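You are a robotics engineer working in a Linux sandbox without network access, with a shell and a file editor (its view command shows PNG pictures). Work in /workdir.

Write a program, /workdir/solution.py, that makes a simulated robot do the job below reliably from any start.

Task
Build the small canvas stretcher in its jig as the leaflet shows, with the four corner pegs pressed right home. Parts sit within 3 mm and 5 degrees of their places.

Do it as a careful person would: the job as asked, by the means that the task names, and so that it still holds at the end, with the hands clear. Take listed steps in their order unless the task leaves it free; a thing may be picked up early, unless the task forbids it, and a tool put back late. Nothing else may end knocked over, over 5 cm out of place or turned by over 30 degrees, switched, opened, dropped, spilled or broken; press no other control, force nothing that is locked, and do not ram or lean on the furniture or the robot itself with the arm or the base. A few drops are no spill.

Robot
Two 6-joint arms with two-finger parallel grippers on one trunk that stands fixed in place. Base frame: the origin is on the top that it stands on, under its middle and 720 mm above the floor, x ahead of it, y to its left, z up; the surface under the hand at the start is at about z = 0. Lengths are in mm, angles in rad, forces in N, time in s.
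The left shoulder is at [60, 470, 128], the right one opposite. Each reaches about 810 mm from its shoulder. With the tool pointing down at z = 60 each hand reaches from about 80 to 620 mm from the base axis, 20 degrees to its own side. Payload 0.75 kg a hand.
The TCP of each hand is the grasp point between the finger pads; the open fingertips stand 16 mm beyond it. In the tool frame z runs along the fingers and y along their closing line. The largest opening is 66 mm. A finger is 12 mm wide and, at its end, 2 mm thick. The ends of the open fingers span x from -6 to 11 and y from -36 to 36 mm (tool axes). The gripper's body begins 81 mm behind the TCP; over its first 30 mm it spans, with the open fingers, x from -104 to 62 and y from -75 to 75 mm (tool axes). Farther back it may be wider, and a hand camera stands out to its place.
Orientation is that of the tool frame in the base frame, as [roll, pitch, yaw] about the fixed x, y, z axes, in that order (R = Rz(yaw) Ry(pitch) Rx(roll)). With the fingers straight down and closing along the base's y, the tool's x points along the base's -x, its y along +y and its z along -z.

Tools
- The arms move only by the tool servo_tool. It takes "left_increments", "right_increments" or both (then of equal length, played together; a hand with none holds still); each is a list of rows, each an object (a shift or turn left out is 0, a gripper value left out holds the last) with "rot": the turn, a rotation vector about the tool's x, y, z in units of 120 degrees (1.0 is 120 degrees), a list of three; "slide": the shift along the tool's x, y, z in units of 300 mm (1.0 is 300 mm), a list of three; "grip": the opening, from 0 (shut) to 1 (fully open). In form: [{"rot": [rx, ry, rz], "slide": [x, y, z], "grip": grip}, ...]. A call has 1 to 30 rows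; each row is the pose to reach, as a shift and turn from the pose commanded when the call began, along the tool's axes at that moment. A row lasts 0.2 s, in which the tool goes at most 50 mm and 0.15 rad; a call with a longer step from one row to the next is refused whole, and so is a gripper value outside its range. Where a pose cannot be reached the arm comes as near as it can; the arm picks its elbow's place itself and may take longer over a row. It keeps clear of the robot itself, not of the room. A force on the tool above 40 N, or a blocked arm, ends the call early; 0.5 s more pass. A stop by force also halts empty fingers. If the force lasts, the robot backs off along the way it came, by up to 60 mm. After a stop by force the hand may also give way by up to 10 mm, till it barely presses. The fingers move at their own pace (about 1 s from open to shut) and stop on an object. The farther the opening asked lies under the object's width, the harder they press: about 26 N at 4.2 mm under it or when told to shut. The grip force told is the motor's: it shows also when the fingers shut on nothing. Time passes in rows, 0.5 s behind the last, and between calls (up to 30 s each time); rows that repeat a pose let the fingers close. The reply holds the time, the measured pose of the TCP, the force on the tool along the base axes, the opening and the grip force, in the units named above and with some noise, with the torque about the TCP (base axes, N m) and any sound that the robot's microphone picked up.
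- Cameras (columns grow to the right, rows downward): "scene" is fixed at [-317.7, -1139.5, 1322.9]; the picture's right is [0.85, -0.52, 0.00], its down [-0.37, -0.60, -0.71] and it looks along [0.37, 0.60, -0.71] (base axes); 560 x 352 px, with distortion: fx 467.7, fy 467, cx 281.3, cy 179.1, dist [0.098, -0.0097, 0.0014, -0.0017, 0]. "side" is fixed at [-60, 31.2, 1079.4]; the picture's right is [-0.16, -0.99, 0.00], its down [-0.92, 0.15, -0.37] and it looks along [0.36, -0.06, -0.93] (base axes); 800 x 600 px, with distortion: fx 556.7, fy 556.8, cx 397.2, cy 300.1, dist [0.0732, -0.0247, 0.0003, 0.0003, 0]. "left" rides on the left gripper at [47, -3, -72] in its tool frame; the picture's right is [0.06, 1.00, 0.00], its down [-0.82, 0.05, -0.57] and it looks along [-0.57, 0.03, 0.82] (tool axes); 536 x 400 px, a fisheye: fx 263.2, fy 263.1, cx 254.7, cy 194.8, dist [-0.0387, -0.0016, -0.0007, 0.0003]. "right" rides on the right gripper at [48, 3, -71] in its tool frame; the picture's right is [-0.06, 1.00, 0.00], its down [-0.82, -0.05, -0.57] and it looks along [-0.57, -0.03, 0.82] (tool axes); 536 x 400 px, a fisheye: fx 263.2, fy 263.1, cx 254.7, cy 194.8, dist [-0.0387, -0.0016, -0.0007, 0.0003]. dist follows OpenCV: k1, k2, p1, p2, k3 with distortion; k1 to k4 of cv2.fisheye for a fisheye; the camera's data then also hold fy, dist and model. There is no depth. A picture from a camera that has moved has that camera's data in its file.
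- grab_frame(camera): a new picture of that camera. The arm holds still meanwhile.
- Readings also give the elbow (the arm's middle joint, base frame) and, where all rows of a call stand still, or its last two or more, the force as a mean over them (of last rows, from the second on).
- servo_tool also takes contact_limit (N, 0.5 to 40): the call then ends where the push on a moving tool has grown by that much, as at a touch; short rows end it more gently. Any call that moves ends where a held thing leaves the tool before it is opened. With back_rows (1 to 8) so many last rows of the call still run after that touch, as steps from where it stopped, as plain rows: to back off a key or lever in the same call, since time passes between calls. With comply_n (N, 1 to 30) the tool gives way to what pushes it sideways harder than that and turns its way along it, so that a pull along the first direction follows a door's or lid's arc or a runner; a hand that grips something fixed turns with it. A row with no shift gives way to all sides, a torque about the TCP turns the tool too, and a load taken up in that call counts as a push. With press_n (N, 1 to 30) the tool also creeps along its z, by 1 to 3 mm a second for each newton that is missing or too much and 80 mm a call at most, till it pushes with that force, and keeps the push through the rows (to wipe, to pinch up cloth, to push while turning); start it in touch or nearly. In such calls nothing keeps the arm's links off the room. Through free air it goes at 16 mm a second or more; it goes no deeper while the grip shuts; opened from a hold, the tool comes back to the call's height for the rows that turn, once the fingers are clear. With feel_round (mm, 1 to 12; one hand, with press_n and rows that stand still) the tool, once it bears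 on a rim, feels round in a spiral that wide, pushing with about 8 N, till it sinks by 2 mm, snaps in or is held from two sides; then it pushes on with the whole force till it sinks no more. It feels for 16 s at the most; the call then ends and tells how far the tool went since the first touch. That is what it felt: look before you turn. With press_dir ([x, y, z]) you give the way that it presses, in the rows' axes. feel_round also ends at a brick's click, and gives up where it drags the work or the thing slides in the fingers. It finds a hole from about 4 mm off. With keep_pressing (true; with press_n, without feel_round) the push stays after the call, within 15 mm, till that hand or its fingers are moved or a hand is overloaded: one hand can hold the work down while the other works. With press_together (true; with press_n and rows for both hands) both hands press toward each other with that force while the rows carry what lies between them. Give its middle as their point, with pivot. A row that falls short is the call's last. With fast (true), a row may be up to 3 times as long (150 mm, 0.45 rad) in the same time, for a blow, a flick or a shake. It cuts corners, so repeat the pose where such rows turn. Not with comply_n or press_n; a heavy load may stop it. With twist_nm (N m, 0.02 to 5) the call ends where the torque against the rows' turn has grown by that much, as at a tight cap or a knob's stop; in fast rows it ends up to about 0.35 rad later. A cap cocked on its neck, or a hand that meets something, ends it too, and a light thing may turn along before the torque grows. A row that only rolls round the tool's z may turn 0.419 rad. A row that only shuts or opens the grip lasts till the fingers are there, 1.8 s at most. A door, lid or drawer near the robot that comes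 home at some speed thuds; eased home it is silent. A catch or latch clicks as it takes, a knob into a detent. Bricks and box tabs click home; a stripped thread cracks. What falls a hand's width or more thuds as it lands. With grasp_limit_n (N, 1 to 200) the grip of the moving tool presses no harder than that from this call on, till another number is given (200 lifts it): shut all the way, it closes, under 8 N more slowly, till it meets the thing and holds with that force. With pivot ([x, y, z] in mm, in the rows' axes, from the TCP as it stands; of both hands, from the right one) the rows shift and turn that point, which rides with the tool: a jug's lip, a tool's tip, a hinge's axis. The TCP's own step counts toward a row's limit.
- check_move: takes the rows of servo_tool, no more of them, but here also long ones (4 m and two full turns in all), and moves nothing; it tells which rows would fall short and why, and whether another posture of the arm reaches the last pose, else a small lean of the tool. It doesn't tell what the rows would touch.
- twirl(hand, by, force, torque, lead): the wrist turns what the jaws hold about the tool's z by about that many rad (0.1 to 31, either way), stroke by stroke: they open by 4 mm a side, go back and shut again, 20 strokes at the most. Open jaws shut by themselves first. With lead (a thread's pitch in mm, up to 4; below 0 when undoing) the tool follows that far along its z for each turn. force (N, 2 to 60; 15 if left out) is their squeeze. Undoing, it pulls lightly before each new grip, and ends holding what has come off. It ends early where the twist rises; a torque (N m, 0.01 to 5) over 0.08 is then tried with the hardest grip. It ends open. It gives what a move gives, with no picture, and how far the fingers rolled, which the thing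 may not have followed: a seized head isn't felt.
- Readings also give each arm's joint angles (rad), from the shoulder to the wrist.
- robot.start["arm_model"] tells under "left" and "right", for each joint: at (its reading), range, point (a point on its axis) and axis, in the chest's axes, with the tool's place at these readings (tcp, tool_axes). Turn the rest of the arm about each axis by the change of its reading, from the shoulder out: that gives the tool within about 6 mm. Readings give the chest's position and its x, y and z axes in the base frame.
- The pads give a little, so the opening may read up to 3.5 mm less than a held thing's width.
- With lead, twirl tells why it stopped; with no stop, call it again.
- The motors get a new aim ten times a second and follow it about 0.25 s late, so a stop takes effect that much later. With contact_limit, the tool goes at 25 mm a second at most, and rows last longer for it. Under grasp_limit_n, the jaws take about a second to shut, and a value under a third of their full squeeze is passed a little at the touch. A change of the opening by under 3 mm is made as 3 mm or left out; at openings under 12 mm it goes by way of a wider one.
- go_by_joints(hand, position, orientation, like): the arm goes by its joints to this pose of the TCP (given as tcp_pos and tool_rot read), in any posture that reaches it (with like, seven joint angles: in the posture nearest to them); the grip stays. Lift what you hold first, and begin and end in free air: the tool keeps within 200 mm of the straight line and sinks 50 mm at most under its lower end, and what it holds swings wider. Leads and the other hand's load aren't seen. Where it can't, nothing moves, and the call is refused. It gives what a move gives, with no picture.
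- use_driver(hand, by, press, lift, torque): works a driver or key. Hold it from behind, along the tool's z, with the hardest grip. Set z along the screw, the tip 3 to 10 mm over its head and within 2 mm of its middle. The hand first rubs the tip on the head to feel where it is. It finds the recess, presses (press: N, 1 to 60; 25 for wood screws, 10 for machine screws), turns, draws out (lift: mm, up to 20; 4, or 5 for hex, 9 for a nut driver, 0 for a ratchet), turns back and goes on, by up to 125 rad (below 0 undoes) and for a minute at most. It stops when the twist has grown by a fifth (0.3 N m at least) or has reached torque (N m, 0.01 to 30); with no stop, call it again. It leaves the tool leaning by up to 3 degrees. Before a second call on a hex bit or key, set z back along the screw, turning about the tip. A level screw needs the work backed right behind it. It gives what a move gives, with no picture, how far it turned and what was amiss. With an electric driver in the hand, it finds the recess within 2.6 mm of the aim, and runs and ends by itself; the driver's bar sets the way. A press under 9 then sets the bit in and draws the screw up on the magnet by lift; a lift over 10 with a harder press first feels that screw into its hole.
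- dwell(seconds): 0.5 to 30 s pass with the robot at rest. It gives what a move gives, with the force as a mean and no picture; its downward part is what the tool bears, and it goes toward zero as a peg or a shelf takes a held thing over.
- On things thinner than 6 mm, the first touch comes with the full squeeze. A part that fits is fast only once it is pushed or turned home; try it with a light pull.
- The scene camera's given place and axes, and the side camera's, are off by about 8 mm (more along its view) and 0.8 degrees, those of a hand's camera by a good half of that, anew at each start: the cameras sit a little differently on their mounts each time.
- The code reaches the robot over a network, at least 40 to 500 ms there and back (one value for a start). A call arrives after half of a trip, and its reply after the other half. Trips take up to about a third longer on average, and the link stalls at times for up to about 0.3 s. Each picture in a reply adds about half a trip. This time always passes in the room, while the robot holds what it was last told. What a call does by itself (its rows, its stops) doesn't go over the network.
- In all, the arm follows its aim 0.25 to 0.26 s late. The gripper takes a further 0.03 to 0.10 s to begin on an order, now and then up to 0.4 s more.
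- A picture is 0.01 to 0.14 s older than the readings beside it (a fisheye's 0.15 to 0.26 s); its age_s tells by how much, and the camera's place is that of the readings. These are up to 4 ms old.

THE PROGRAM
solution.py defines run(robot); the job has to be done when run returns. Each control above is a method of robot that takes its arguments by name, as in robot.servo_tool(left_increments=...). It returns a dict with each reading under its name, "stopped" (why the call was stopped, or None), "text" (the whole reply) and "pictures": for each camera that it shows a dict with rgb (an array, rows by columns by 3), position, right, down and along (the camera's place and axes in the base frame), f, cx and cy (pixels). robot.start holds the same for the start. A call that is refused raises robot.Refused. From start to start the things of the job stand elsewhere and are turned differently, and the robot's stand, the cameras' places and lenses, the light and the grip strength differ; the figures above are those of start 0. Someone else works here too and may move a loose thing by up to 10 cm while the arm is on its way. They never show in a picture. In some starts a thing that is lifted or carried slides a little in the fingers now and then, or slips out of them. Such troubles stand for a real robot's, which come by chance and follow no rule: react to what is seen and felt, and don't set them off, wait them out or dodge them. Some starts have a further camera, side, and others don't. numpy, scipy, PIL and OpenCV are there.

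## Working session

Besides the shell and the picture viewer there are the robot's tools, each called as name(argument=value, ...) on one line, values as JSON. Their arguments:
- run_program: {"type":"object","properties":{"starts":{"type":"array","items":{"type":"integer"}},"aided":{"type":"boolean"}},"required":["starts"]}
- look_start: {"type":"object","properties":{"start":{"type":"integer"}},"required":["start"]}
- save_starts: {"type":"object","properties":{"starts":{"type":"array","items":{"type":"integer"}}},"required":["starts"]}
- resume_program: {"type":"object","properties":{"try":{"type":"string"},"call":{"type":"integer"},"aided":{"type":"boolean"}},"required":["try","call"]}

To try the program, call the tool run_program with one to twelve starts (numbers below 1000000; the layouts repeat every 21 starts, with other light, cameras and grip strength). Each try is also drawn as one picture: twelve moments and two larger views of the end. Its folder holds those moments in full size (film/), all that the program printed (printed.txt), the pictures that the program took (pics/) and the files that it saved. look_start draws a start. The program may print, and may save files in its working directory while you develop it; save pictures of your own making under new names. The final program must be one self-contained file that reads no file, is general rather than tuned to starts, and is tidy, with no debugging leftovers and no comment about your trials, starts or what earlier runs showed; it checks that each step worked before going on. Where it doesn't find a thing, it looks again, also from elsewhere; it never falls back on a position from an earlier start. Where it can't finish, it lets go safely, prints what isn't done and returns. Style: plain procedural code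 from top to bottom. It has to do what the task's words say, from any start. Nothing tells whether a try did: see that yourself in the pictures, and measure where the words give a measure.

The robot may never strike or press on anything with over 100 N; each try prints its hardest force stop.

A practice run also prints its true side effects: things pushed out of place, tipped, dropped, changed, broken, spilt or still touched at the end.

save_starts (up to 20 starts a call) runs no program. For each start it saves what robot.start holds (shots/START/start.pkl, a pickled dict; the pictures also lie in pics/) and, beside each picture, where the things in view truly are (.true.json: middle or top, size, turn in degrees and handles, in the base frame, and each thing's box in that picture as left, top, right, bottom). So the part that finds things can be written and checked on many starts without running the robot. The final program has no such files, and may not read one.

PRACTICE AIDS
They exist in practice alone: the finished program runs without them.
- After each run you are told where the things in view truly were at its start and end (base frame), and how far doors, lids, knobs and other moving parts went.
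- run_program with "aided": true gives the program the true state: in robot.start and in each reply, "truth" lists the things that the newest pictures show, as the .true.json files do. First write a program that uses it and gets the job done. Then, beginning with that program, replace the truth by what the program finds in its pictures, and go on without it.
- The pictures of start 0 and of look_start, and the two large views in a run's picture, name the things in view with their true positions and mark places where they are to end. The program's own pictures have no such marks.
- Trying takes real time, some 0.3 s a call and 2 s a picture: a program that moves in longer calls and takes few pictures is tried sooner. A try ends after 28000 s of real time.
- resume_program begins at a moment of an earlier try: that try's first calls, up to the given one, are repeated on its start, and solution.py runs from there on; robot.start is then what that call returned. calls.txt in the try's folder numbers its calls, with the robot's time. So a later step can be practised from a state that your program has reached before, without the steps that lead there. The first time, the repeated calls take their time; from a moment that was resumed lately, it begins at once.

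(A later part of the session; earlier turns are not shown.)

```bash
cd /workdir; cat src/f_find.py
```

```text
# ---------------------------------------------------------------- finding the parts

COUNT = dict(long=2, short=2, cross=1, brace=4, block=1, peg=4)
HALF = dict(jig=(137.5, 167.5), long=(150, 15), short=(120, 15), cross=(120, 15), brace=(75.6, 12), block=(75, 18))
THICKNESS = dict(long=18, short=18, cross=18, brace=12)
WALL, LEAFLET_GAP, LEAFLET_SLOPE = 370.0, 161.0, 0.725  # the wall and the leaflet's foot are this far behind the jig's middle
PEG_RUDDY = 0.22  # a peg is at least this much ruddier than what it lies on
MAP_CORNER, MAP_SIZE, MAP_CELL = np.array([-100.0, -720.0]), (420, 680), 2.0


def is_lying(thing):
    return thing["kind"] == "peg" and abs(thing["pose"][2, 2]) < 0.7


def lying_peg(x, y, heading, floor=0.0):
    return pose((x, y, floor + 5), about_z(heading) @ about_y(np.pi / 2))


def resting_spread(thing, shift, spin):
    """The covariance of a resting thing's pose: it may be shifted and turned, and tilted if it is perched on others."""
    axes = block_diag(thing["pose"][:3, :3], thing["pose"][:3, :3])
    upright = (2, 0.04, 0.04) if thing.get("perched") else (0.2, 0.002, 0.002)
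    return axes.T @ np.diag([shift, shift, *upright, spin]) ** 2 @ axes


def on_table(jig, points):
    """Whether places lie on the open table: short of its edges, the wall and the leaflet."""
    x, y, _ = np.moveaxis(carry(inverse(jig), points), -1, 0)
    return (x > -400) & (x < WALL + 12) & (y > -535) & (y < 560) & ((x < 195) | (np.abs(y) > 180))


def height_map(things, without=()):
    """The height of these things' tops over the map, but for those of some paints."""
    heights = np.full(MAP_SIZE, -1, np.float32)
    tops = [carry(thing["pose"], np.c_[corners, np.full(len(corners), z1)]) for thing in things if not is_lying(thing)
            for corners, _, z1, paint in KIT[thing["kind"]]["prisms"] if paint not in without]
    for top in sorted(tops, key=lambda top: top[0, 2]):
        cv2.fillPoly(heights, [np.int32(np.round((top[:, :2] - MAP_CORNER) / MAP_CELL)[:, ::-1])], top[:, 2].mean())
    return heights


def height_at(heights, points):
    cells = np.clip(np.int32(np.round((points[..., :2] - MAP_CORNER) / MAP_CELL)), 0, np.subtract(MAP_SIZE, 1))
    return heights[cells[..., 0], cells[..., 1]]


def table_map(views, jig, z, known, see_through=(PLATE,)):
    """Shade, hue and ruddiness from above at height z, over those of the bare table; not a number where unseen or hidden."""
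    grid = np.stack(np.meshgrid(*[np.arange(n) * MAP_CELL for n in MAP_SIZE], [z], indexing="ij"), -1)[:, :, 0]
    grid[..., :2] += MAP_CORNER
    table = on_table(jig, grid)
    bare = table & (np.abs(carry(inverse(jig), grid)[..., :2]) > HALF["jig"]).any(2)
    total, weights = np.zeros((*MAP_SIZE, 3)), np.zeros(MAP_SIZE)
    heights = cv2.dilate(height_map(known, see_through), np.ones((3, 3)))
    for view in views:
        tint, clear = seen_from_above(view, view["camera"], "colour", grid)
        away = grid - view["camera"][:3, 3]
        steep = -away[..., 2] / np.linalg.norm(away, axis=2)
        clear &= table & (steep > 0.45)
        for level in range(0, 48, 6):
            passing = grid[..., :2] + away[..., :2] * ((level - z) / away[..., 2:])
            clear &= height_at(heights, passing) < level - 0.5
        if (clear & bare).sum() < 500:
            continue
        plain = np.float32(clear & bare)
        level = np.percentile(tint[plain > 0], 35, axis=0)
        for allowed in ((1.5, 0.2, 0.2), (0.45, 0.2, 0.2)):
            chosen = np.float32(plain * (np.abs(tint - level) < allowed).all(2))
            sums = np.dstack([tint * chosen[..., None], chosen])
            sums = cv2.resize(cv2.GaussianBlur(cv2.resize(sums, None, fx=0.25, fy=0.25, interpolation=cv2.INTER_AREA), (0, 0), 5), MAP_SIZE[::-1])
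            level = (sums[..., :3] + 1e-3 * level) / (sums[..., 3:] + 1e-3)
        headroom = np.clip(-level[..., :1], 0.2, 1)
        weight = clear * steep ** 8 * (300 / np.linalg.norm(away, axis=2) * headroom[..., 0]) ** 2
        total, weights = total + (tint - level) / headroom ** (1, 1, 0) * weight[..., None], weights + weight
    return total / np.where(weights > 0, weights, np.nan)[..., None]


def pattern_for(kind, toppled):
    """Groups of places on a part that must look like it, and groups round it and in its holes that must not."""
    def line(a, b, count):
        return np.linspace(a, b, count)

    if kind == "peg":
        return ([line((a * 2, b * 2), (a * 13, b * 2), 3) for a in (-1, 1) for b in (-1, 1)],
                [line((-12, b * 10), (12, b * 10), 4) for b in (-1, 1)] + [line((a * 24, -2), (a * 24, 2), 2) for a in (-1, 1)])
    (length, width), mitre = HALF[kind], kind == "brace"
    if toppled:
        return ([line((a * 8, 0), (a * (length - 6 - 20 * mitre), 0), 9) for a in (-1, 1)],
                [line((-0.6 * length, b * 18), (0.6 * length, b * 18), 8) for b in (-1, 1)]
                + [line((a * (length + 7), -5), (a * (length + 7), 5), 3) for a in (-1, 1)])
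    inside = [line((a * 8, b * (width - 5)), (a * (length - 5 - mitre * (15 + 7 * b)), b * (width - 5)), 6)
              for a in (-1, 1) for b in (-1, 1)]
    outside = [line((-0.6 * length, b * (width + 5)), (0.6 * length, b * (width + 5)), 8) for b in (-1, 1)]
    outside += [line((a * (length + 7 - 3 * mitre), -7), (a * (length + 7 - 17 * mitre), 7), 3) for a in (-1, 1)]
    if kind == "cross":
        return inside + [np.array([(-105.0, 0), (105, 0)])], outside
    return inside, outside + [np.array([bore[:2] for bore in KIT[kind]["bores"]], float)]


def match_pattern(looks, kind, count, toppled=False):
    """The best places (score, x, y, yaw) for a kind of part in a map of how much each cell looks like it."""
    inside, outside = pattern_for(kind, toppled)
    padded = np.nan_to_num(np.pad(looks.astype(np.float32), 90, constant_values=np.nan), nan=0.25 if kind == "peg" else 0.45)
    cells = np.argwhere(padded > 0.55)
    index, values = cells @ (padded.shape[1], 1), padded.ravel()
    best, angles = np.full(len(cells), -1.0), np.zeros(len(cells))
    for yaw in np.arange(0, 360 if kind == "brace" else 180, 10 if kind == "peg" else 3) * DEG:
        alive, levels = np.arange(len(cells)), []
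        for number, group in enumerate(inside + outside):
            steps = np.round(group @ about_z(yaw)[:2, :2].T / MAP_CELL).astype(int) @ (padded.shape[1], 1)
            level = values[index[alive, None] + steps].mean(1)
            keep = level > 0.4 if number < len(inside) else np.ones(len(alive), bool)
            alive, levels = alive[keep], [earlier[keep] for earlier in levels] + [level[keep]]
        high, low = np.array(levels[:len(inside)]), np.array(levels[len(inside):])
        score = (high.min(0) + high.mean(0) - low.max(0) - low.mean(0)) / 2
        better = score > best[alive]
        best[alive[better]], angles[alive[better]] = score[better], yaw
    places, found = (cells - 90) * MAP_CELL + MAP_CORNER, []
    while len(found) < count and len(best) and best.max() > 0.25:
        k = best.argmax()
        found.append((best[k], *places[k], angles[k]))
        best[(np.abs((places - places[k]) @ about_z(angles[k])[:2, :2]) < HALF.get(kind, (22, 10))).all(1)] = -1
    return found


def hull_points(thing):
    """Points all over a thing, no more than some millimetres apart."""
    return carry(thing["pose"], KIT[thing["kind"]]["points"][::3])


def distance_to(thing, points):
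    """How far points are outside a thing (a little less than that near its corners); below 0 inside it."""
    points = carry(inverse(thing["pose"]), points)
    return np.min([(points @ normals.T - offsets).max(-1) for normals, offsets, *_ in KIT[thing["kind"]]["solids"]], 0)


def best_views(thing, views):
    """The views that show enough of a thing, the best first."""
    points, ranking = hull_points(thing), []
    for number, view in enumerate(views):
        seen = carry(inverse(view["camera"]), points)
        clear = (sample(view["room"], to_pixels(view["lens"], seen)[None]) > 5).mean()
        if clear > 0.35:
            ranking.append((-clear ** 2 / np.linalg.norm(seen, axis=1).mean() ** 2, number))
    return [views[number] for _, number in sorted(ranking)]


def neighbours(things, thing):
    return [other for other in things if other is not thing and np.linalg.norm(other["pose"][:3, 3] - thing["pose"][:3, 3]) < 400]


def peg_probes(T, eye):
    """Places just inside and just outside a peg's outline as an eye sees it: six stretches of six places each."""
    axis, ray = T[:3, 2], unit(T[:3, 3] - eye)
    across, gap = unit(np.cross(axis, ray)), np.clip(np.linalg.norm(T[:3, 3] - eye) / 100, 1.8, 3)
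    along, gaps = np.cross(ray, across), np.array([-gap, gap])[:, None, None]
    flanks = [np.outer(np.linspace(2, 15, 6), a * axis) + b * across * (5 + gaps) for a in (-1, 1) for b in (-1, 1)]
    ends = [np.outer(np.linspace(-2.5, 2.5, 6), across) + a * (18 * axis + along * (3.5 * abs(axis @ ray) + 1.3 * gaps)) for a in (-1, 1)]
    return T[:3, 3] + np.stack(flanks + ends, 1)


def match_peg(view, camera, peg, others, reach):
    """Fit a resting peg to a view by its colour, within reach of its pose: (how surely, share in sight, pose)."""
    def readings(probes):
        pixels = to_pixels(view["lens"], carry(inverse(camera), probes)).reshape(-1, 72, 2)
        ruddy, room = (sample(view[channel], pixels).reshape(-1, 2, 6, 6) for channel in ("ruddy", "room"))
        return ruddy[:, 0], ruddy[:, 1], (room > 1.5).all(1)

    T, eye = peg["pose"], camera[:3, 3]
    for shift, spin in ((reach, 20 * DEG), (reach / 4, 4 * DEG)):
        shifts = place_grid((0, 0), shift, shift / 5, 0).reshape(-1, 3)
        turned = [pose(T[:3, 3], about_z(yaw) @ T[:3, :3]) for yaw in np.linspace(-spin, spin, 9)]
        inside, outside, seen = readings(np.array([peg_probes(T, eye) for T in turned])[:, None] + shifts[:, None, None, None])
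        best = (np.where(seen, inside - outside, 0.1).mean((1, 2)).reshape(9, -1) - 0.01 * np.linalg.norm(shifts, axis=1) / reach).argmax()
        T = pose(shifts[best % len(shifts)]) @ turned[best // len(shifts)]
    (inside,), (outside,), (seen,) = readings(peg_probes(T, eye))
    steps = (inside + np.maximum(inside, inside[[1, 0, 3, 2, 4, 5]])) / 2 - outside  # gloss may wash out one flank
    points = carry(inverse(camera), peg_probes(T, eye)[0]).reshape(-1, 3)
    depth, _, _, paint, _ = cast(view, unit(points), [(KIT[other["kind"]], inverse(camera) @ other["pose"]) for other in others])
    seen &= ((depth > np.linalg.norm(points, axis=1) - 3) & ~np.isin(paint, (WALNUT, PEG))).reshape(6, 6)
    levels = [np.clip(step[clear].mean() / PEG_RUDDY, 0, 1) for step, clear in zip(steps, seen) if clear.sum() > 2] or [0]
    return (2 * np.mean(levels) + min(levels)) / 3, seen.mean(), T


def judge(thing, things, views):
    """Fit a supposed thing in the views that show it best; gives the share of its edges that are really there."""
    results = [(0, thing["pose"])]
    for view in best_views(thing, views)[:3]:
        if is_lying(thing):
            share, in_sight, T = match_peg(view, view["camera"], thing, neighbours(things, thing), 7)
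            results.append((share * (in_sight > 0.5), T))
        else:
            _, poses, shares, _ = fit_view(view, view["camera"], view["spread"], [thing] + neighbours(things, thing),
                                           {0: resting_spread(thing, 3, 0.08)}, (8, 6, 4, 3, 2) if thing.get("perched") else (4, 3, 2))
            results.append((shares[0][1] * (shares[0][0] >= 12), poses[0]))
        if results[-1][0] > 0.8:
            break
    share, thing["pose"] = max(results, key=lambda result: result[0])
    return share


def pegs_in_block(block, views):
    """The pegs that stand in the block: each hides some of the bright wood behind its hole."""
    holes = [bore[0] for bore in KIT["block"]["bores"]]
    shafts = np.array([[(x, 0, z) for z in np.arange(23, 42, 1.5)] for x in holes])
    wood = np.array([[(x, y, 18) for x in np.arange(-70, 71, 5) for y in (-12, 12)]])
    dark, weights = np.zeros(4), np.full(4, 1e-9)
    for view in best_views(block, views)[:3]:
        camera, poses, shares, _ = fit_view(view, view["camera"], view["spread"], [block], {0: resting_spread(block, 3, 0.03)}, (5, 3, 2))
        camera = inverse(poses[0]) @ camera
        eye = camera[:3, 3]
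        behind = eye + (shafts - eye) * (eye[2] - 18) / (eye[2] - shafts[..., 2:])
        telling = ((np.abs(behind[..., :2]) < (73, 16)).all(2)
                   & (np.hypot(behind[..., :1] - holes, behind[..., 1:2]).min(2) > 8))
        shade, clear = seen_from_above(view, camera, "shade", shafts)
        bright, bright_clear = seen_from_above(view, camera, "shade", wood)
        if shares[0][1] > 0.6 and bright_clear.any():
            weight = telling * clear / (eye @ eye) ** 2
            dark += (np.clip(np.median(bright[bright_clear]) - shade, 0, 1.2) * weight).sum(1) * 1e10
            weights += weight.sum(1) * 1e10
    LOG("standing", dark / weights, weights)
    return [dict(kind="peg", pose=block["pose"] @ pose((x, 0, 24))) for x, share in zip(holes, dark / weights) if share > 0.55]


def come_to_rest(kind, x, y, yaw, heights):
    """A bar or brace as it would lie at this spot, on whatever is under it."""
    under = np.concatenate([np.c_[np.linspace(a, b, 40) * 0.97, np.full(40, z0)] for corners, z0, _, _ in KIT[kind]["prisms"]
                            for a, b in ((corners[0], corners[1]), (corners[3], corners[2]), (corners[0], corners[2]))])
    floor = np.maximum(height_at(heights, carry(flat(x, y, 0, yaw), under)), 0) - under[:, 2]
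    z, along, across = linprog((1, 0, 0), -np.c_[np.ones(len(under)), under[:, :2]], -floor,
                               bounds=[(0, None), (-0.4, 0.4), (-0.4, 0.4)]).x
    return dict(kind=kind, pose=flat(x, y, z, yaw) @ pose(axes=turn((across, -along, 0))), perched=z > 1)


def short_of(things):
    """The kinds of which the kit has more than these."""
    return [kind for kind in COUNT if sum(thing["kind"] == kind for thing in things) < COUNT[kind]]


def accept(guesses, views, known, least=0.62):
    """Of guesses (score, thing), the best ones whose edges are there, that overlap nothing, and that the kit has."""
    found = []
    for _, thing in sorted(guesses, key=lambda guess: -guess[0]):
        kind, middle = thing["kind"], hull_points(thing) * 0.7 + 0.3 * hull_points(thing).mean(0)
        others = [other for other in known + found if other["kind"] == kind or not (other.get("seated") and thing.get("perched"))]
        if kind in short_of(known + found) and all(distance_to(other, middle).min() > -1 for other in others):
            share = judge(thing, known + found, views)
            LOG(kind, round(_, 2), thing["pose"][:3, 3].round(), round(share, 2))
            if share > least:
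                found.append(thing)
    return found


def find_timber(views, known, levels):
    """The bars, the braces and the block that these views show besides the known things, at or near these heights."""
    heights, found = height_map(known), []
    for z in levels:
        kinds = [kind for kind in short_of(known + found) if kind != "peg"]
        if kinds:
            shade, hue, _ = table_map(views, known[0]["pose"], z, known + found).transpose(2, 0, 1)
            wood = np.clip(shade + 0.5 * hue, -0.1, 1)
            spots = [(kind, *spot) for kind in kinds for spot in match_pattern(wood, kind, COUNT[kind] + 3)]
            found += accept([(score, dict(kind=kind, pose=flat(x, y, 0, yaw))) for kind, score, x, y, yaw in spots if z < 20]
                            + [(score - 0.3, come_to_rest(kind, x, y, yaw, heights)) for kind, score, x, y, yaw in spots if len(levels) > 1],
                            views, known + found)
    return found


def tipped(kind, side, angle, aside=0):
    """A part's pose when it is raised onto one lower edge by this angle (degrees), with its middle over the x axis."""
    T = pose(axes=turn((side * angle * DEG, 0, 0)))
    return pose((0, aside - T[1, 2] * THICKNESS[kind] / 2, HALF[kind][1] * np.sin(angle * DEG))) @ T


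def find_toppled(views, known):
    """The missing bars and braces that have fallen onto a long edge; toppled tells which edge is up."""
    heights, guesses = height_map(known), []
    for kind in [kind for kind in short_of(known) if kind in THICKNESS]:
        shade, hue, _ = table_map(views, known[0]["pose"], 2 * HALF[kind][1], known).transpose(2, 0, 1)
        for score, x, y, yaw in match_pattern(np.clip(shade + 0.5 * hue, -0.1, 1), kind, COUNT[kind] + 2, True):
            floor = np.maximum(height_at(heights, carry(flat(x, y, 0, yaw), np.outer((-1, 0, 1), (0.8 * HALF[kind][0], 0, 0)))), 0).mean()
            ways = [dict(kind=kind, toppled=side, perched=floor > 1, pose=flat(x, y, floor, yaw) @ tipped(kind, side, 90, aside))
                    for side in (1, -1) for aside in (0, 6, -6) if score > 0.5]
            guesses += [(score, thing) for thing in sorted(ways, key=lambda thing: judge(thing, known, views))[-1:]]
    return accept(guesses, views, known, 0.8)


def pegs_at(things, spot):
    return sum(thing["kind"] == "peg" and np.linalg.norm(thing["pose"][:2, 3] - spot) < 12 for thing in things)


def standing_pegs(views, known, lost):
    """The pegs that stand in the block besides the known ones, but for those that were twice looked for in vain."""
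    found = [peg for block in known if block["kind"] == "block" for peg in pegs_in_block(block, views)
             if not pegs_at(known, peg["pose"][:2, 3]) and pegs_at(lost, peg["pose"][:2, 3]) < 2]
    return found[:COUNT["peg"] - sum(thing["kind"] == "peg" for thing in known)]


def lying_pegs(views, known, floors, lost):
    """The pegs that lie at these heights besides the known ones; spots that were tried in vain come last."""
    jig, heights, guesses = known[0]["pose"], height_map(known), []
    for floor in floors if "peg" in short_of(known) else ():
        ruddy = table_map(views, jig, floor + 5, known, (PLATE, WOOD, CHERRY) if floor > 20 else (PLATE,))[..., 2]
        ruddy[cv2.dilate(np.uint8(np.abs(heights - floor) < 3), np.ones((13, 13))) == 0] = 0
        guesses += [(score - 0.15 * pegs_at(lost, (x, y)), dict(kind="peg", pose=lying_peg(x, y, yaw, floor)))
                    for score, x, y, yaw in match_pattern(np.clip(ruddy / PEG_RUDDY, 0, 1), "peg", 10)
                    if abs(height_at(heights, np.array([x, y])) - floor) < 3 and y < jig[1, 3] + 505]  # the paint pots are beyond
    return accept(guesses, views, known)


def find_leaflet(views, jig):
    """The pose of the middle of the leaflet's foot, which leans on the wall behind the jig: where its bright strip is."""
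    shade = table_map(views, jig, 14, [])[..., 0]
    row, first = np.maximum(np.int32((jig[:2, 3] + (180, -290) - MAP_CORNER) / MAP_CELL), 0)
    paper = np.nan_to_num(np.clip(shade[row:row + 6, first:first + 350] * 3 - 1, -1, 1)).mean(0)
    middle = first + np.convolve(paper, np.ones(211), "valid").argmax() + 105
    return pose((jig[0, 3] + LEAFLET_GAP, middle * MAP_CELL + MAP_CORNER[1], 0), jig[:3, :3])


def blank_leaflet(view, leaflet):
    """Count the leaflet as out of sight in a view: its drawings look like parts."""
    corners = [(20 + LEAFLET_SLOPE * z, y, z) for y, z in ((-220, 0), (220, 0), (220, 280), (-220, 280), (-220, 0))]
    fill_outline(view["room"], view["lens"], carry(inverse(view["camera"]) @ leaflet, corners))
```

```bash
cd /workdir; cat src/h_look.py src/k_job.py
```

```text
# ---------------------------------------------------------------- moving about and looking

SURE = 0.6


def over_table(arm, swing, radius, z, spin=0.0, lean=0.0):
    """A tool pose at this radius from the arm's shoulder, swung (degrees) from straight ahead toward the other arm."""
    inward = -DEG if arm["hand"] == "left" else DEG
    place = SHOULDER[arm["hand"]] * (1, 1, 0) + about_z(swing * inward) @ (radius, 0, z)
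    return pose(place, downward((swing + spin) * inward, lean * DEG))


def load_of(arm):
    return (arm["load"]["kind"], arm["grip"]) if arm["load"] else None


def is_holding(arm):
    return arm["width"] - 4 < arm["opening"] < arm["width"] + 2.5


def check_hold(arm):
    if not is_holding(arm):
        raise Setback("the part is not in the fingers")


def make_room(robot, scene, arm):
    for other in scene["arms"]:
        if other is not arm and not other["parked"]:
            park(robot, scene, other)


def travel(robot, scene, arm, T, opening=None):
    """Take the hand through free air to this pose, after parking the other one."""
    make_room(robot, scene, arm)
    arm["parked"] = False
    cross_over(robot, scene, arm, T, opening)


def cross_over(robot, scene, arm, T, opening):
    cloud, widest = obstacles(scene, arm["load"]), max(arm["opening"], opening or 0)
    for path in itertools.islice(plan_way(arm, joints_now(arm), joints_for(arm["hand"], T), widest, cloud, load_of(arm)), 8):
        if robot_allows(robot, arm, path):
            follow(robot, arm, path, 0.7 if arm["load"] else 0.85, opening)
            return
    raise Setback(f"no clear way for the {arm['hand']} arm")


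def park(robot, scene, arm):
    cross_over(robot, scene, arm, over_table(arm, 0, 270, 240), None)
    arm["parked"] = True


def take_view(robot, arm):
    view = make_view(robot.grab_frame(camera=arm["hand"])["pictures"][arm["hand"]])
    view.update(read=arm["read"], opening=arm["opening"])
    return place_view(arm, view)


def place_view(arm, view):
    """Give a view its camera's pose, as far as the arm is known by now."""
    mark_room(view, arm["mount"], view["opening"])
    view.update(camera=tool_pose(arm["hand"], view["read"] + arm["offset"]) @ arm["mount"],
                spread=camera_spread(arm, view["read"], arm["doubt"]))
    return view


def get_bearings(robot, scene, arm):
    """Find where the arm's camera sits, where the jig is, and how far off the arm's joints read."""
    for swing, radius, spin in ((58, 400, 0), (45, 400, 10), (70, 380, -10), (58, 330, 0), (50, 410, 60), (66, 400, -60)):
        travel(robot, scene, arm, over_table(arm, swing, radius, 250, spin, -10), 28)
        narrow = take_view(robot, arm)
        set_fingers(robot, arm, FULL_OPENING)
        view = take_view(robot, arm)
        arm["mount"] = fit_mount(arm["drawn_mount"], [narrow, view])
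        found = search_jig(place_view(arm, view), view["camera"])
        if found:
            break
    else:
        raise Setback("the jig was not found")
    note_sight(arm, view, found[1], found[0], found[2])
    jig = dict(kind="jig", pose=calibrate([arm], found[0]), seated=True)
    side = 1 if arm["hand"] == "left" else -1
    for x, y, z, heading, lean in ((50, 110, 125, -147, 0), (-115, 20, 125, 23, 0), (-15, 20, 115, -60, 22)):
        T = pose(carry(jig["pose"], (x, y * side, z)), downward(heading * side * DEG, lean * DEG))
        while strain(arm, T) > 1.5:
            T[:2, 3] += 15 * unit(SHOULDER[arm["hand"]][:2] - T[:2, 3])
        travel(robot, scene, arm, T)
        settle(robot, arm, T)
        view = take_view(robot, arm)
        camera, _, shares, weight = fit_view(view, view["camera"], view["spread"], [jig], {0: None}, (12, 12, 8, 5, 3, 2))
        LOG("bearing", arm["hand"], shares, view=view)
        if shares[0][1] > 0.7:
            note_sight(arm, view, camera, jig["pose"], weight)
            jig["pose"] = calibrate([arm], jig["pose"])
    return jig


def survey_views(robot, scene, arm, jig, round_number):
    """Pictures of an arm's side of the table; each later round takes them from somewhere else."""
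    chance, views, cloud = np.random.default_rng(round_number), [], obstacles(scene)
    far = jig[0, 3] + 80
    stands = [(58, 390, 250, 0, -12), (95, 220, 250, 0, -15), (42, 290, 240, 0, -15), (5, 250, 250, 0, -15), (22, far, 230, 0, -10)]
    for stand in stands:
        for _ in range(30):
            T = over_table(arm, *(stand + min(round_number, 1) * chance.uniform((-14, -50, -70, -60, -5), (14, 70, 0, 60, 15))))
            if strain(arm, T) < 2 and clearance(T, FULL_OPENING, cloud) > 30:
                travel(robot, scene, arm, T, FULL_OPENING)
                views.append(take_view(robot, arm))
                break
    return views


def set_up(robot, scene):
    """Learn both arms, the jig and the room, and find the parts."""
    arms, views = scene["arms"], []
    for arm in arms[::-1]:
        jig = get_bearings(robot, scene, arm)
        scene["room"] = room_points(jig["pose"], jig["pose"] @ pose((LEAFLET_GAP, 40, 0)))
        views += [(arm, view) for view in survey_views(robot, scene, arm, jig["pose"], 0)]
    jig["pose"] = calibrate(arms, jig["pose"])
    views = [place_view(arm, view) for arm, view in views]
    leaflet = find_leaflet(views, jig["pose"])
    for view in views:
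        blank_leaflet(view, leaflet)
    things = [jig] + find_timber(views, [jig], [14])
    things += standing_pegs(views, things, [])
    scene.update(things=things + lying_pegs(views, things, [0], []), leaflet=leaflet, room=room_points(jig["pose"], leaflet))
    LOG("found", [(t["kind"], t["pose"][:3, 3].round()) for t in scene["things"]], leaflet, [a["offset"] / DEG for a in arms])


def close_views(robot, scene, spot):
    """Two pictures of a spot from near it, by the arm that gets there best."""
    chance, cloud, views = np.random.default_rng(len(scene["lost"]) + 100 * scene["rounds"]), obstacles(scene), []
    stands = [pose((*spot[:2], 10), downward(*chance.uniform((-np.pi, -0.3), (np.pi, 0.75)))) @ pose((0, 0, -150)) for _ in range(150)]
    stands = np.array([T for T in stands if clearance(T, FULL_OPENING, cloud) > 25]).reshape(-1, 4, 4)
    arm = min(scene["arms"], key=lambda arm: np.minimum(reach_cost(arm, stands), 3).sum())
    for T in stands[reach_cost(arm, stands) < 2.5][:2]:
        travel(robot, scene, arm, T, FULL_OPENING)
        views.append(take_view(robot, arm))
    return views


def anchor(view, fixed):
    """Put right the camera's pose in a view that shows the jig."""
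    camera, _, shares, weight = fit_view(view, view["camera"], view["spread"], fixed, dict.fromkeys(range(len(fixed))), (10, 6, 3, 2))
    if shares[0][0] > 60 and shares[0][1] > 0.6:
        view.update(camera=camera, spread=np.linalg.inv(np.linalg.inv(view["spread"]) + weight) + np.diag(CAMERA_PLAY ** 2))


def likely_spots(scene, lost):
    """Guesses (score, thing) at where a part may be that was let go: right under where it was, or in a seat near that."""
    kind, (x, y, _), heights = lost["kind"], lost["pose"][:3, 3], height_map(scene["things"])
    guesses = [(0.8, dict(kind=kind, pose=raised(place, 4 * (kind == "peg")), perched=True))
               for place in open_places(scene, kind) if np.hypot(*(place[:2, 3] - (x, y))) < 40]
    if kind == "peg":
        return guesses + [(0.75, dict(kind=kind, pose=flat(x, y, max(height_at(heights, np.array([x, y])), 0) + 18)))]
    return guesses + [(0.75, come_to_rest(kind, x, y, yaw_of(lost["pose"]), heights))]


def take_stock(robot, scene):
    """Look over the table anew: forget what is no longer in its place, and find what is missing."""
    things, jig = scene["things"], scene["things"][0]
    sought = {thing["kind"]: thing for thing in scene["lost"] if thing["kind"] in short_of(things) and thing["kind"] != "block"}
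    views = [view for thing in sought.values() for view in close_views(robot, scene, thing["pose"][:3, 3])]
    views += [view for arm in scene["arms"] for view in survey_views(robot, scene, arm, jig["pose"], scene["rounds"])]
    for view in views:
        anchor(view, [thing for thing in things if thing.get("seated")])
        blank_leaflet(view, scene["leaflet"])
    for thing in things:
        if not thing.get("seated") and thing["kind"] != "peg" and best_views(thing, views) and judge(thing, things, views) < 0.55:
            for moved in things:
                if moved is thing or (moved["kind"] == "peg" and distance_to(thing, moved["pose"][:3, 3]) < 8):
                    forget(scene, moved)
    before = len(scene["things"])  # DEV
    scene["things"] += find_toppled(views, scene["things"])
    scene["things"] += accept([guess for thing in sought.values() for guess in likely_spots(scene, thing)], views, scene["things"])
    scene["things"] += find_timber(views, scene["things"], [14, 28, 42])
    scene["things"] += standing_pegs(views, scene["things"], scene["lost"])
    scene["things"] += lying_pegs(views, scene["things"], [0, 12, 30], scene["lost"])
    LOG("stock", [(t["kind"], t["pose"][:3, 3].round()) for t in sought.values()], "->", [(t["kind"], t["pose"][:3, 3].round()) for t in scene["things"][before:]])
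    scene["rounds"] = scene["rounds"] + 1 if short_of(scene["things"]) else 0


def grip_spread(arm, grip):
    """The covariance of a load's pose: it may have shifted along the fingers' faces and swung between them."""
    own = (1.5, 0.5, 0.7, 0.01, 0.015, 0.01) if arm["load"]["kind"] == "peg" else (3, 0.7, 2, 0.025, 0.06, 0.025)
    axes = block_diag(grip[:3, :3], grip[:3, :3])
    return axes.T @ np.diag(own) ** 2 @ axes


def sureness(thing, shares, trusted=False):
    """One figure for how well a thing fits a picture, lengthwise and crosswise; the glossy pegs are let off lightly.

    A trusted thing of which little can be seen has the benefit of the doubt; any other must show itself.
    """
    count, share, crosswise = shares
    sure = share + 0.15 if thing["kind"] == "peg" else min(share, crosswise + 0.15)
    return (count * sure + 4 * 0.8) / (count + 4) if trusted else sure * (count >= 5)


def observe(scene, arm, view, thing, spread, reaches, trusted=False):
    """Fit a thing, loose or in the hand, with the jig and what is seated in it as landmarks, and say how surely.

    If the picture bears them out, puts right the thing's pose and the hand's.
    """
    if thing is arm["load"]:
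        thing["pose"] = view["camera"] @ inverse(arm["mount"]) @ arm["grip"]
    things, spreads = [thing] + neighbours(scene["things"], thing), {0: spread}
    for number, other in enumerate(things):
        if number and other.get("seated"):
            spreads[number] = None if other["kind"] == "jig" else resting_spread(other, 0.4, 0.003)
        elif number and distance_to(other, thing["pose"][:3, 3]) < 70:
            spreads[number] = resting_spread(other, 3, 0.03)
    camera, poses, shares, _ = fit_view(view, view["camera"], view["spread"], things, spreads, reaches, 0 if thing is arm["load"] else None)
    LOG("observe", thing["kind"], " ".join("%s:%d/%.2f/%.2f" % (things[n]["kind"][:2], *s) for n, s in shares.items() if s[0] > 20 or n == 0), "cam", step_of(inverse(view["camera"]) @ camera) * D6, "thing", step_of(inverse(thing["pose"]) @ poses[0]) * D6, view=view)
    sure = sureness(thing, shares[0], trusted or thing is arm["load"])
    if is_lying(thing) and thing is not arm["load"]:
        sure, in_sight, poses[0] = match_peg(view, camera, thing, things[1:], reaches[0] * 0.7)
        LOG("match", sure, in_sight, step_of(inverse(thing["pose"]) @ poses[0]) * D6)
        if in_sight < 0.25:
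            return SURE * trusted
    if sure >= SURE:
        tool = camera @ inverse(arm["mount"])
        arm["local"] = joints_for(arm["hand"], tool) - view["read"] - arm["offset"]
        for number in spreads:
            if things[number].get("seated"):
                things[number]["seen"] = poses[number]
            elif not number or sureness(things[number], shares[number]) >= SURE:
                things[number]["pose"] = poses[number]
        if thing is arm["load"]:
            arm["grip"] = inverse(tool) @ thing["pose"]
    return sure


def search_grip(scene, arm, view):
    """The load's pose in the tool that fits the picture best, of many ways it may have slid and swung; the old one in doubt."""
    thing, tool, fits = arm["load"], tool_now(arm), []
    axis = np.eye(3)[2 if thing["kind"] == "peg" else 0]
    for swing, slide in itertools.product((0, 8, -8, 16, -16, 26, -26, 38, -38, 52, -52, 68, -68, 85, -85), (0, 7, -7, 16, -16)):
        grip = pose(PAD, about_y(swing * DEG)) @ pose(-PAD) @ arm["taken"] @ pose(slide * axis)
        things = [dict(thing, pose=tool @ grip)] + neighbours(scene["things"], thing)
        _, poses, shares, _ = fit_view(view, tool @ arm["mount"], view["spread"], things, {0: grip_spread(arm, grip)}, (8, 5, 3, 2), 0)
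        score = 0.5 + (sureness(thing, shares[0], True) - 0.5) * shares[0][0] / (shares[0][0] + 12)
        fits.append((score - 0.1 * bool(fits) - np.sqrt(abs(swing)) / 60 - abs(slide) / 120, inverse(tool) @ poses[0]))
    LOG("LOAD SEARCH", fits[0][0], max(fit[0] for fit in fits), step_of(inverse(arm["taken"]) @ max(fits, key=lambda fit: fit[0])[1]) * D6)
    return max(fits, key=lambda fit: fit[0])[1]


def look_at_load(robot, scene, arm):
    """See how the load sits in the fingers, even if it has slid or swung in them, and where the hand is."""
    check_hold(arm)
    view, thing = take_view(robot, arm), arm["load"]
    arm["grip"] = arm["taken"]
    if observe(scene, arm, view, thing, grip_spread(arm, arm["grip"]), (8, 5, 3, 2)) < 0.72:
        arm["grip"] = arm["taken"] = search_grip(scene, arm, view)
        if observe(scene, arm, view, thing, grip_spread(arm, arm["grip"]), (8, 5, 3, 2)) < SURE:
            raise Setback(f"the {NAME[thing['kind']]} is not seen in the fingers")
    if np.linalg.norm((arm["grip"] - arm["taken"])[:3, 3]) > 4:
        arm["taken"] = arm["grip"]


def look_at_resting(robot, scene, arm, thing, doubt, trusted=False):
    """See that a thing rests within about so many millimetres of where it is thought to be, and put its pose right."""
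    spread = resting_spread(thing, doubt, (0.03 if is_lying(thing) else 0.01) * doubt)
    if observe(scene, arm, take_view(robot, arm), thing, spread, (14, 10, 6, 3, 2), trusted) < SURE:
        forget(scene, thing)
        raise Setback(f"a {NAME[thing['kind']]} is not where it was")


# ---------------------------------------------------------------- the job

ORDER = ("long", "short", "cross", "peg", "brace")
PATIENCE = 30


def vetted_move(robot, scene, kind):
    """The best next move whose poses pass the robot's own check."""
    for _ in range(40):
        move = next_move(scene, kind)
        arm = move["arm"]
        make_room(robot, scene, arm)
        poses = [move["put"]] if arm["load"] else [move["pick"], move["put"]]
        barred = [(T, 20) for T in poses if not robot_reaches(robot, arm, T)]
        if not barred:
            return move
        arm["failed"] += barred
    raise Setback(f"no {NAME[kind]} is within reach")


def make_move(robot, scene, kind):
    """Take a part and seat it, or put it at a stopover. A pose at which that goes wrong stays in disfavour."""
    move = vetted_move(robot, scene, kind)
    arm, thing = move["arm"], move["thing"]
    LOG("MOVE", thing["kind"], arm["hand"], thing["pose"][:3, 3], move["goal"][:3, 3], move["seating"], LEAN(move["pick"]), LEAN(move["put"]), move["cost"])
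    arm["snapped"] = False
    if not arm["load"]:
        arm["failed"].append((move["pick"], 1.5))
        hover = raised(move["pick"], HOVER)
        travel(robot, scene, arm, hover, widest(scene, hover, move["opening"]))
        settle(robot, arm, hover)
        if not (move["seating"] and lies_in(thing, move["goal"])):
            pick(robot, scene, move)
        arm["failed"].pop()
    arm["failed"].append((move["put"], 1.5))
    if move["seating"]:
        if arm["load"]:
            put_in(robot, scene, arm, move["goal"])
        make_sure(robot, scene, arm, thing, move["goal"])
    else:
        set_down(robot, scene, arm, move["goal"])
    arm["failed"].pop()
    SAVE(scene)


def back_off(robot, scene, arm, keep):
    """After a setback, get a hand up into free air. It keeps its load if it may and if that has given little trouble."""
    if arm["load"] and not is_holding(arm):
        arm["load"]["pose"] = tool_now(arm) @ arm["grip"]
        forget(scene, arm["load"])
        arm["load"] = None
    with contextlib.suppress(Setback):
        if not arm["load"]:
            set_fingers(robot, arm, arm["opening"] + 8)
        height = tool_now(arm)[2, 3]
        if height < 130:
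            go_straight(robot, arm, above(scene, arm, tool_now(arm), 70, np.clip(80 - height, 0, HOVER)), 0.2)
    renew_aim(robot, arm)
    if arm["load"]:
        arm["load"]["pose"] = tool_now(arm) @ arm["grip"]
        arm["mishaps"] += 1
        if arm["mishaps"] > 3 or not keep:
            lay_aside(robot, scene, arm)


def build(robot, scene):
    """Go on with the job from wherever it stands."""
    if not scene["things"]:
        set_up(robot, scene)
    elif not any(arm["load"] for arm in scene["arms"]):
        take_stock(robot, scene)
    while short_of(scene["things"]) and scene["rounds"] < 2 and not any(arm["load"] for arm in scene["arms"]):
        take_stock(robot, scene)
    SAVE(scene)
    for kind in ORDER:
        while open_places(scene, kind):
            make_move(robot, scene, kind)


def run(robot):
    arms = [make_arm(robot, hand) for hand in HANDS]
    trunk = np.concatenate([column((0, 0), 52, 0, 55), column((-20, 0), 50, 55, 500)])
    scene = dict(arms=arms, things=[], lost=[], rounds=0, room=trunk)
    troubles = (Setback, robot.Refused, ValueError)  # the last from a fit that has nothing to go on
    for _ in range(PATIENCE):
        try:
            for arm in arms:
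                back_off(robot, scene, arm, True)
            build(robot, scene)
            break
        except troubles as trouble:
            print(f"Setback: {trouble}")
            LOG("CRASH", traceback.format_exc()) if isinstance(trouble, ValueError) else None
            LOG("SETBACK", trouble)
            SAVE(scene)
    for arm in arms:
        try:
            back_off(robot, scene, arm, False)
            park(robot, scene, arm)
        except troubles as trouble:
            print(f"The {arm['hand']} hand could not be parked: {trouble}")
    undone = [f"{count} x {NAME[kind]}" for kind in ORDER
              if (count := COUNT[kind] - sum(thing["kind"] == kind and "seated" in thing for thing in scene["things"]))]
    print("Not done: " + ", ".join(undone) if undone else "The stretcher is built.")
    LOG("END", undone)
```

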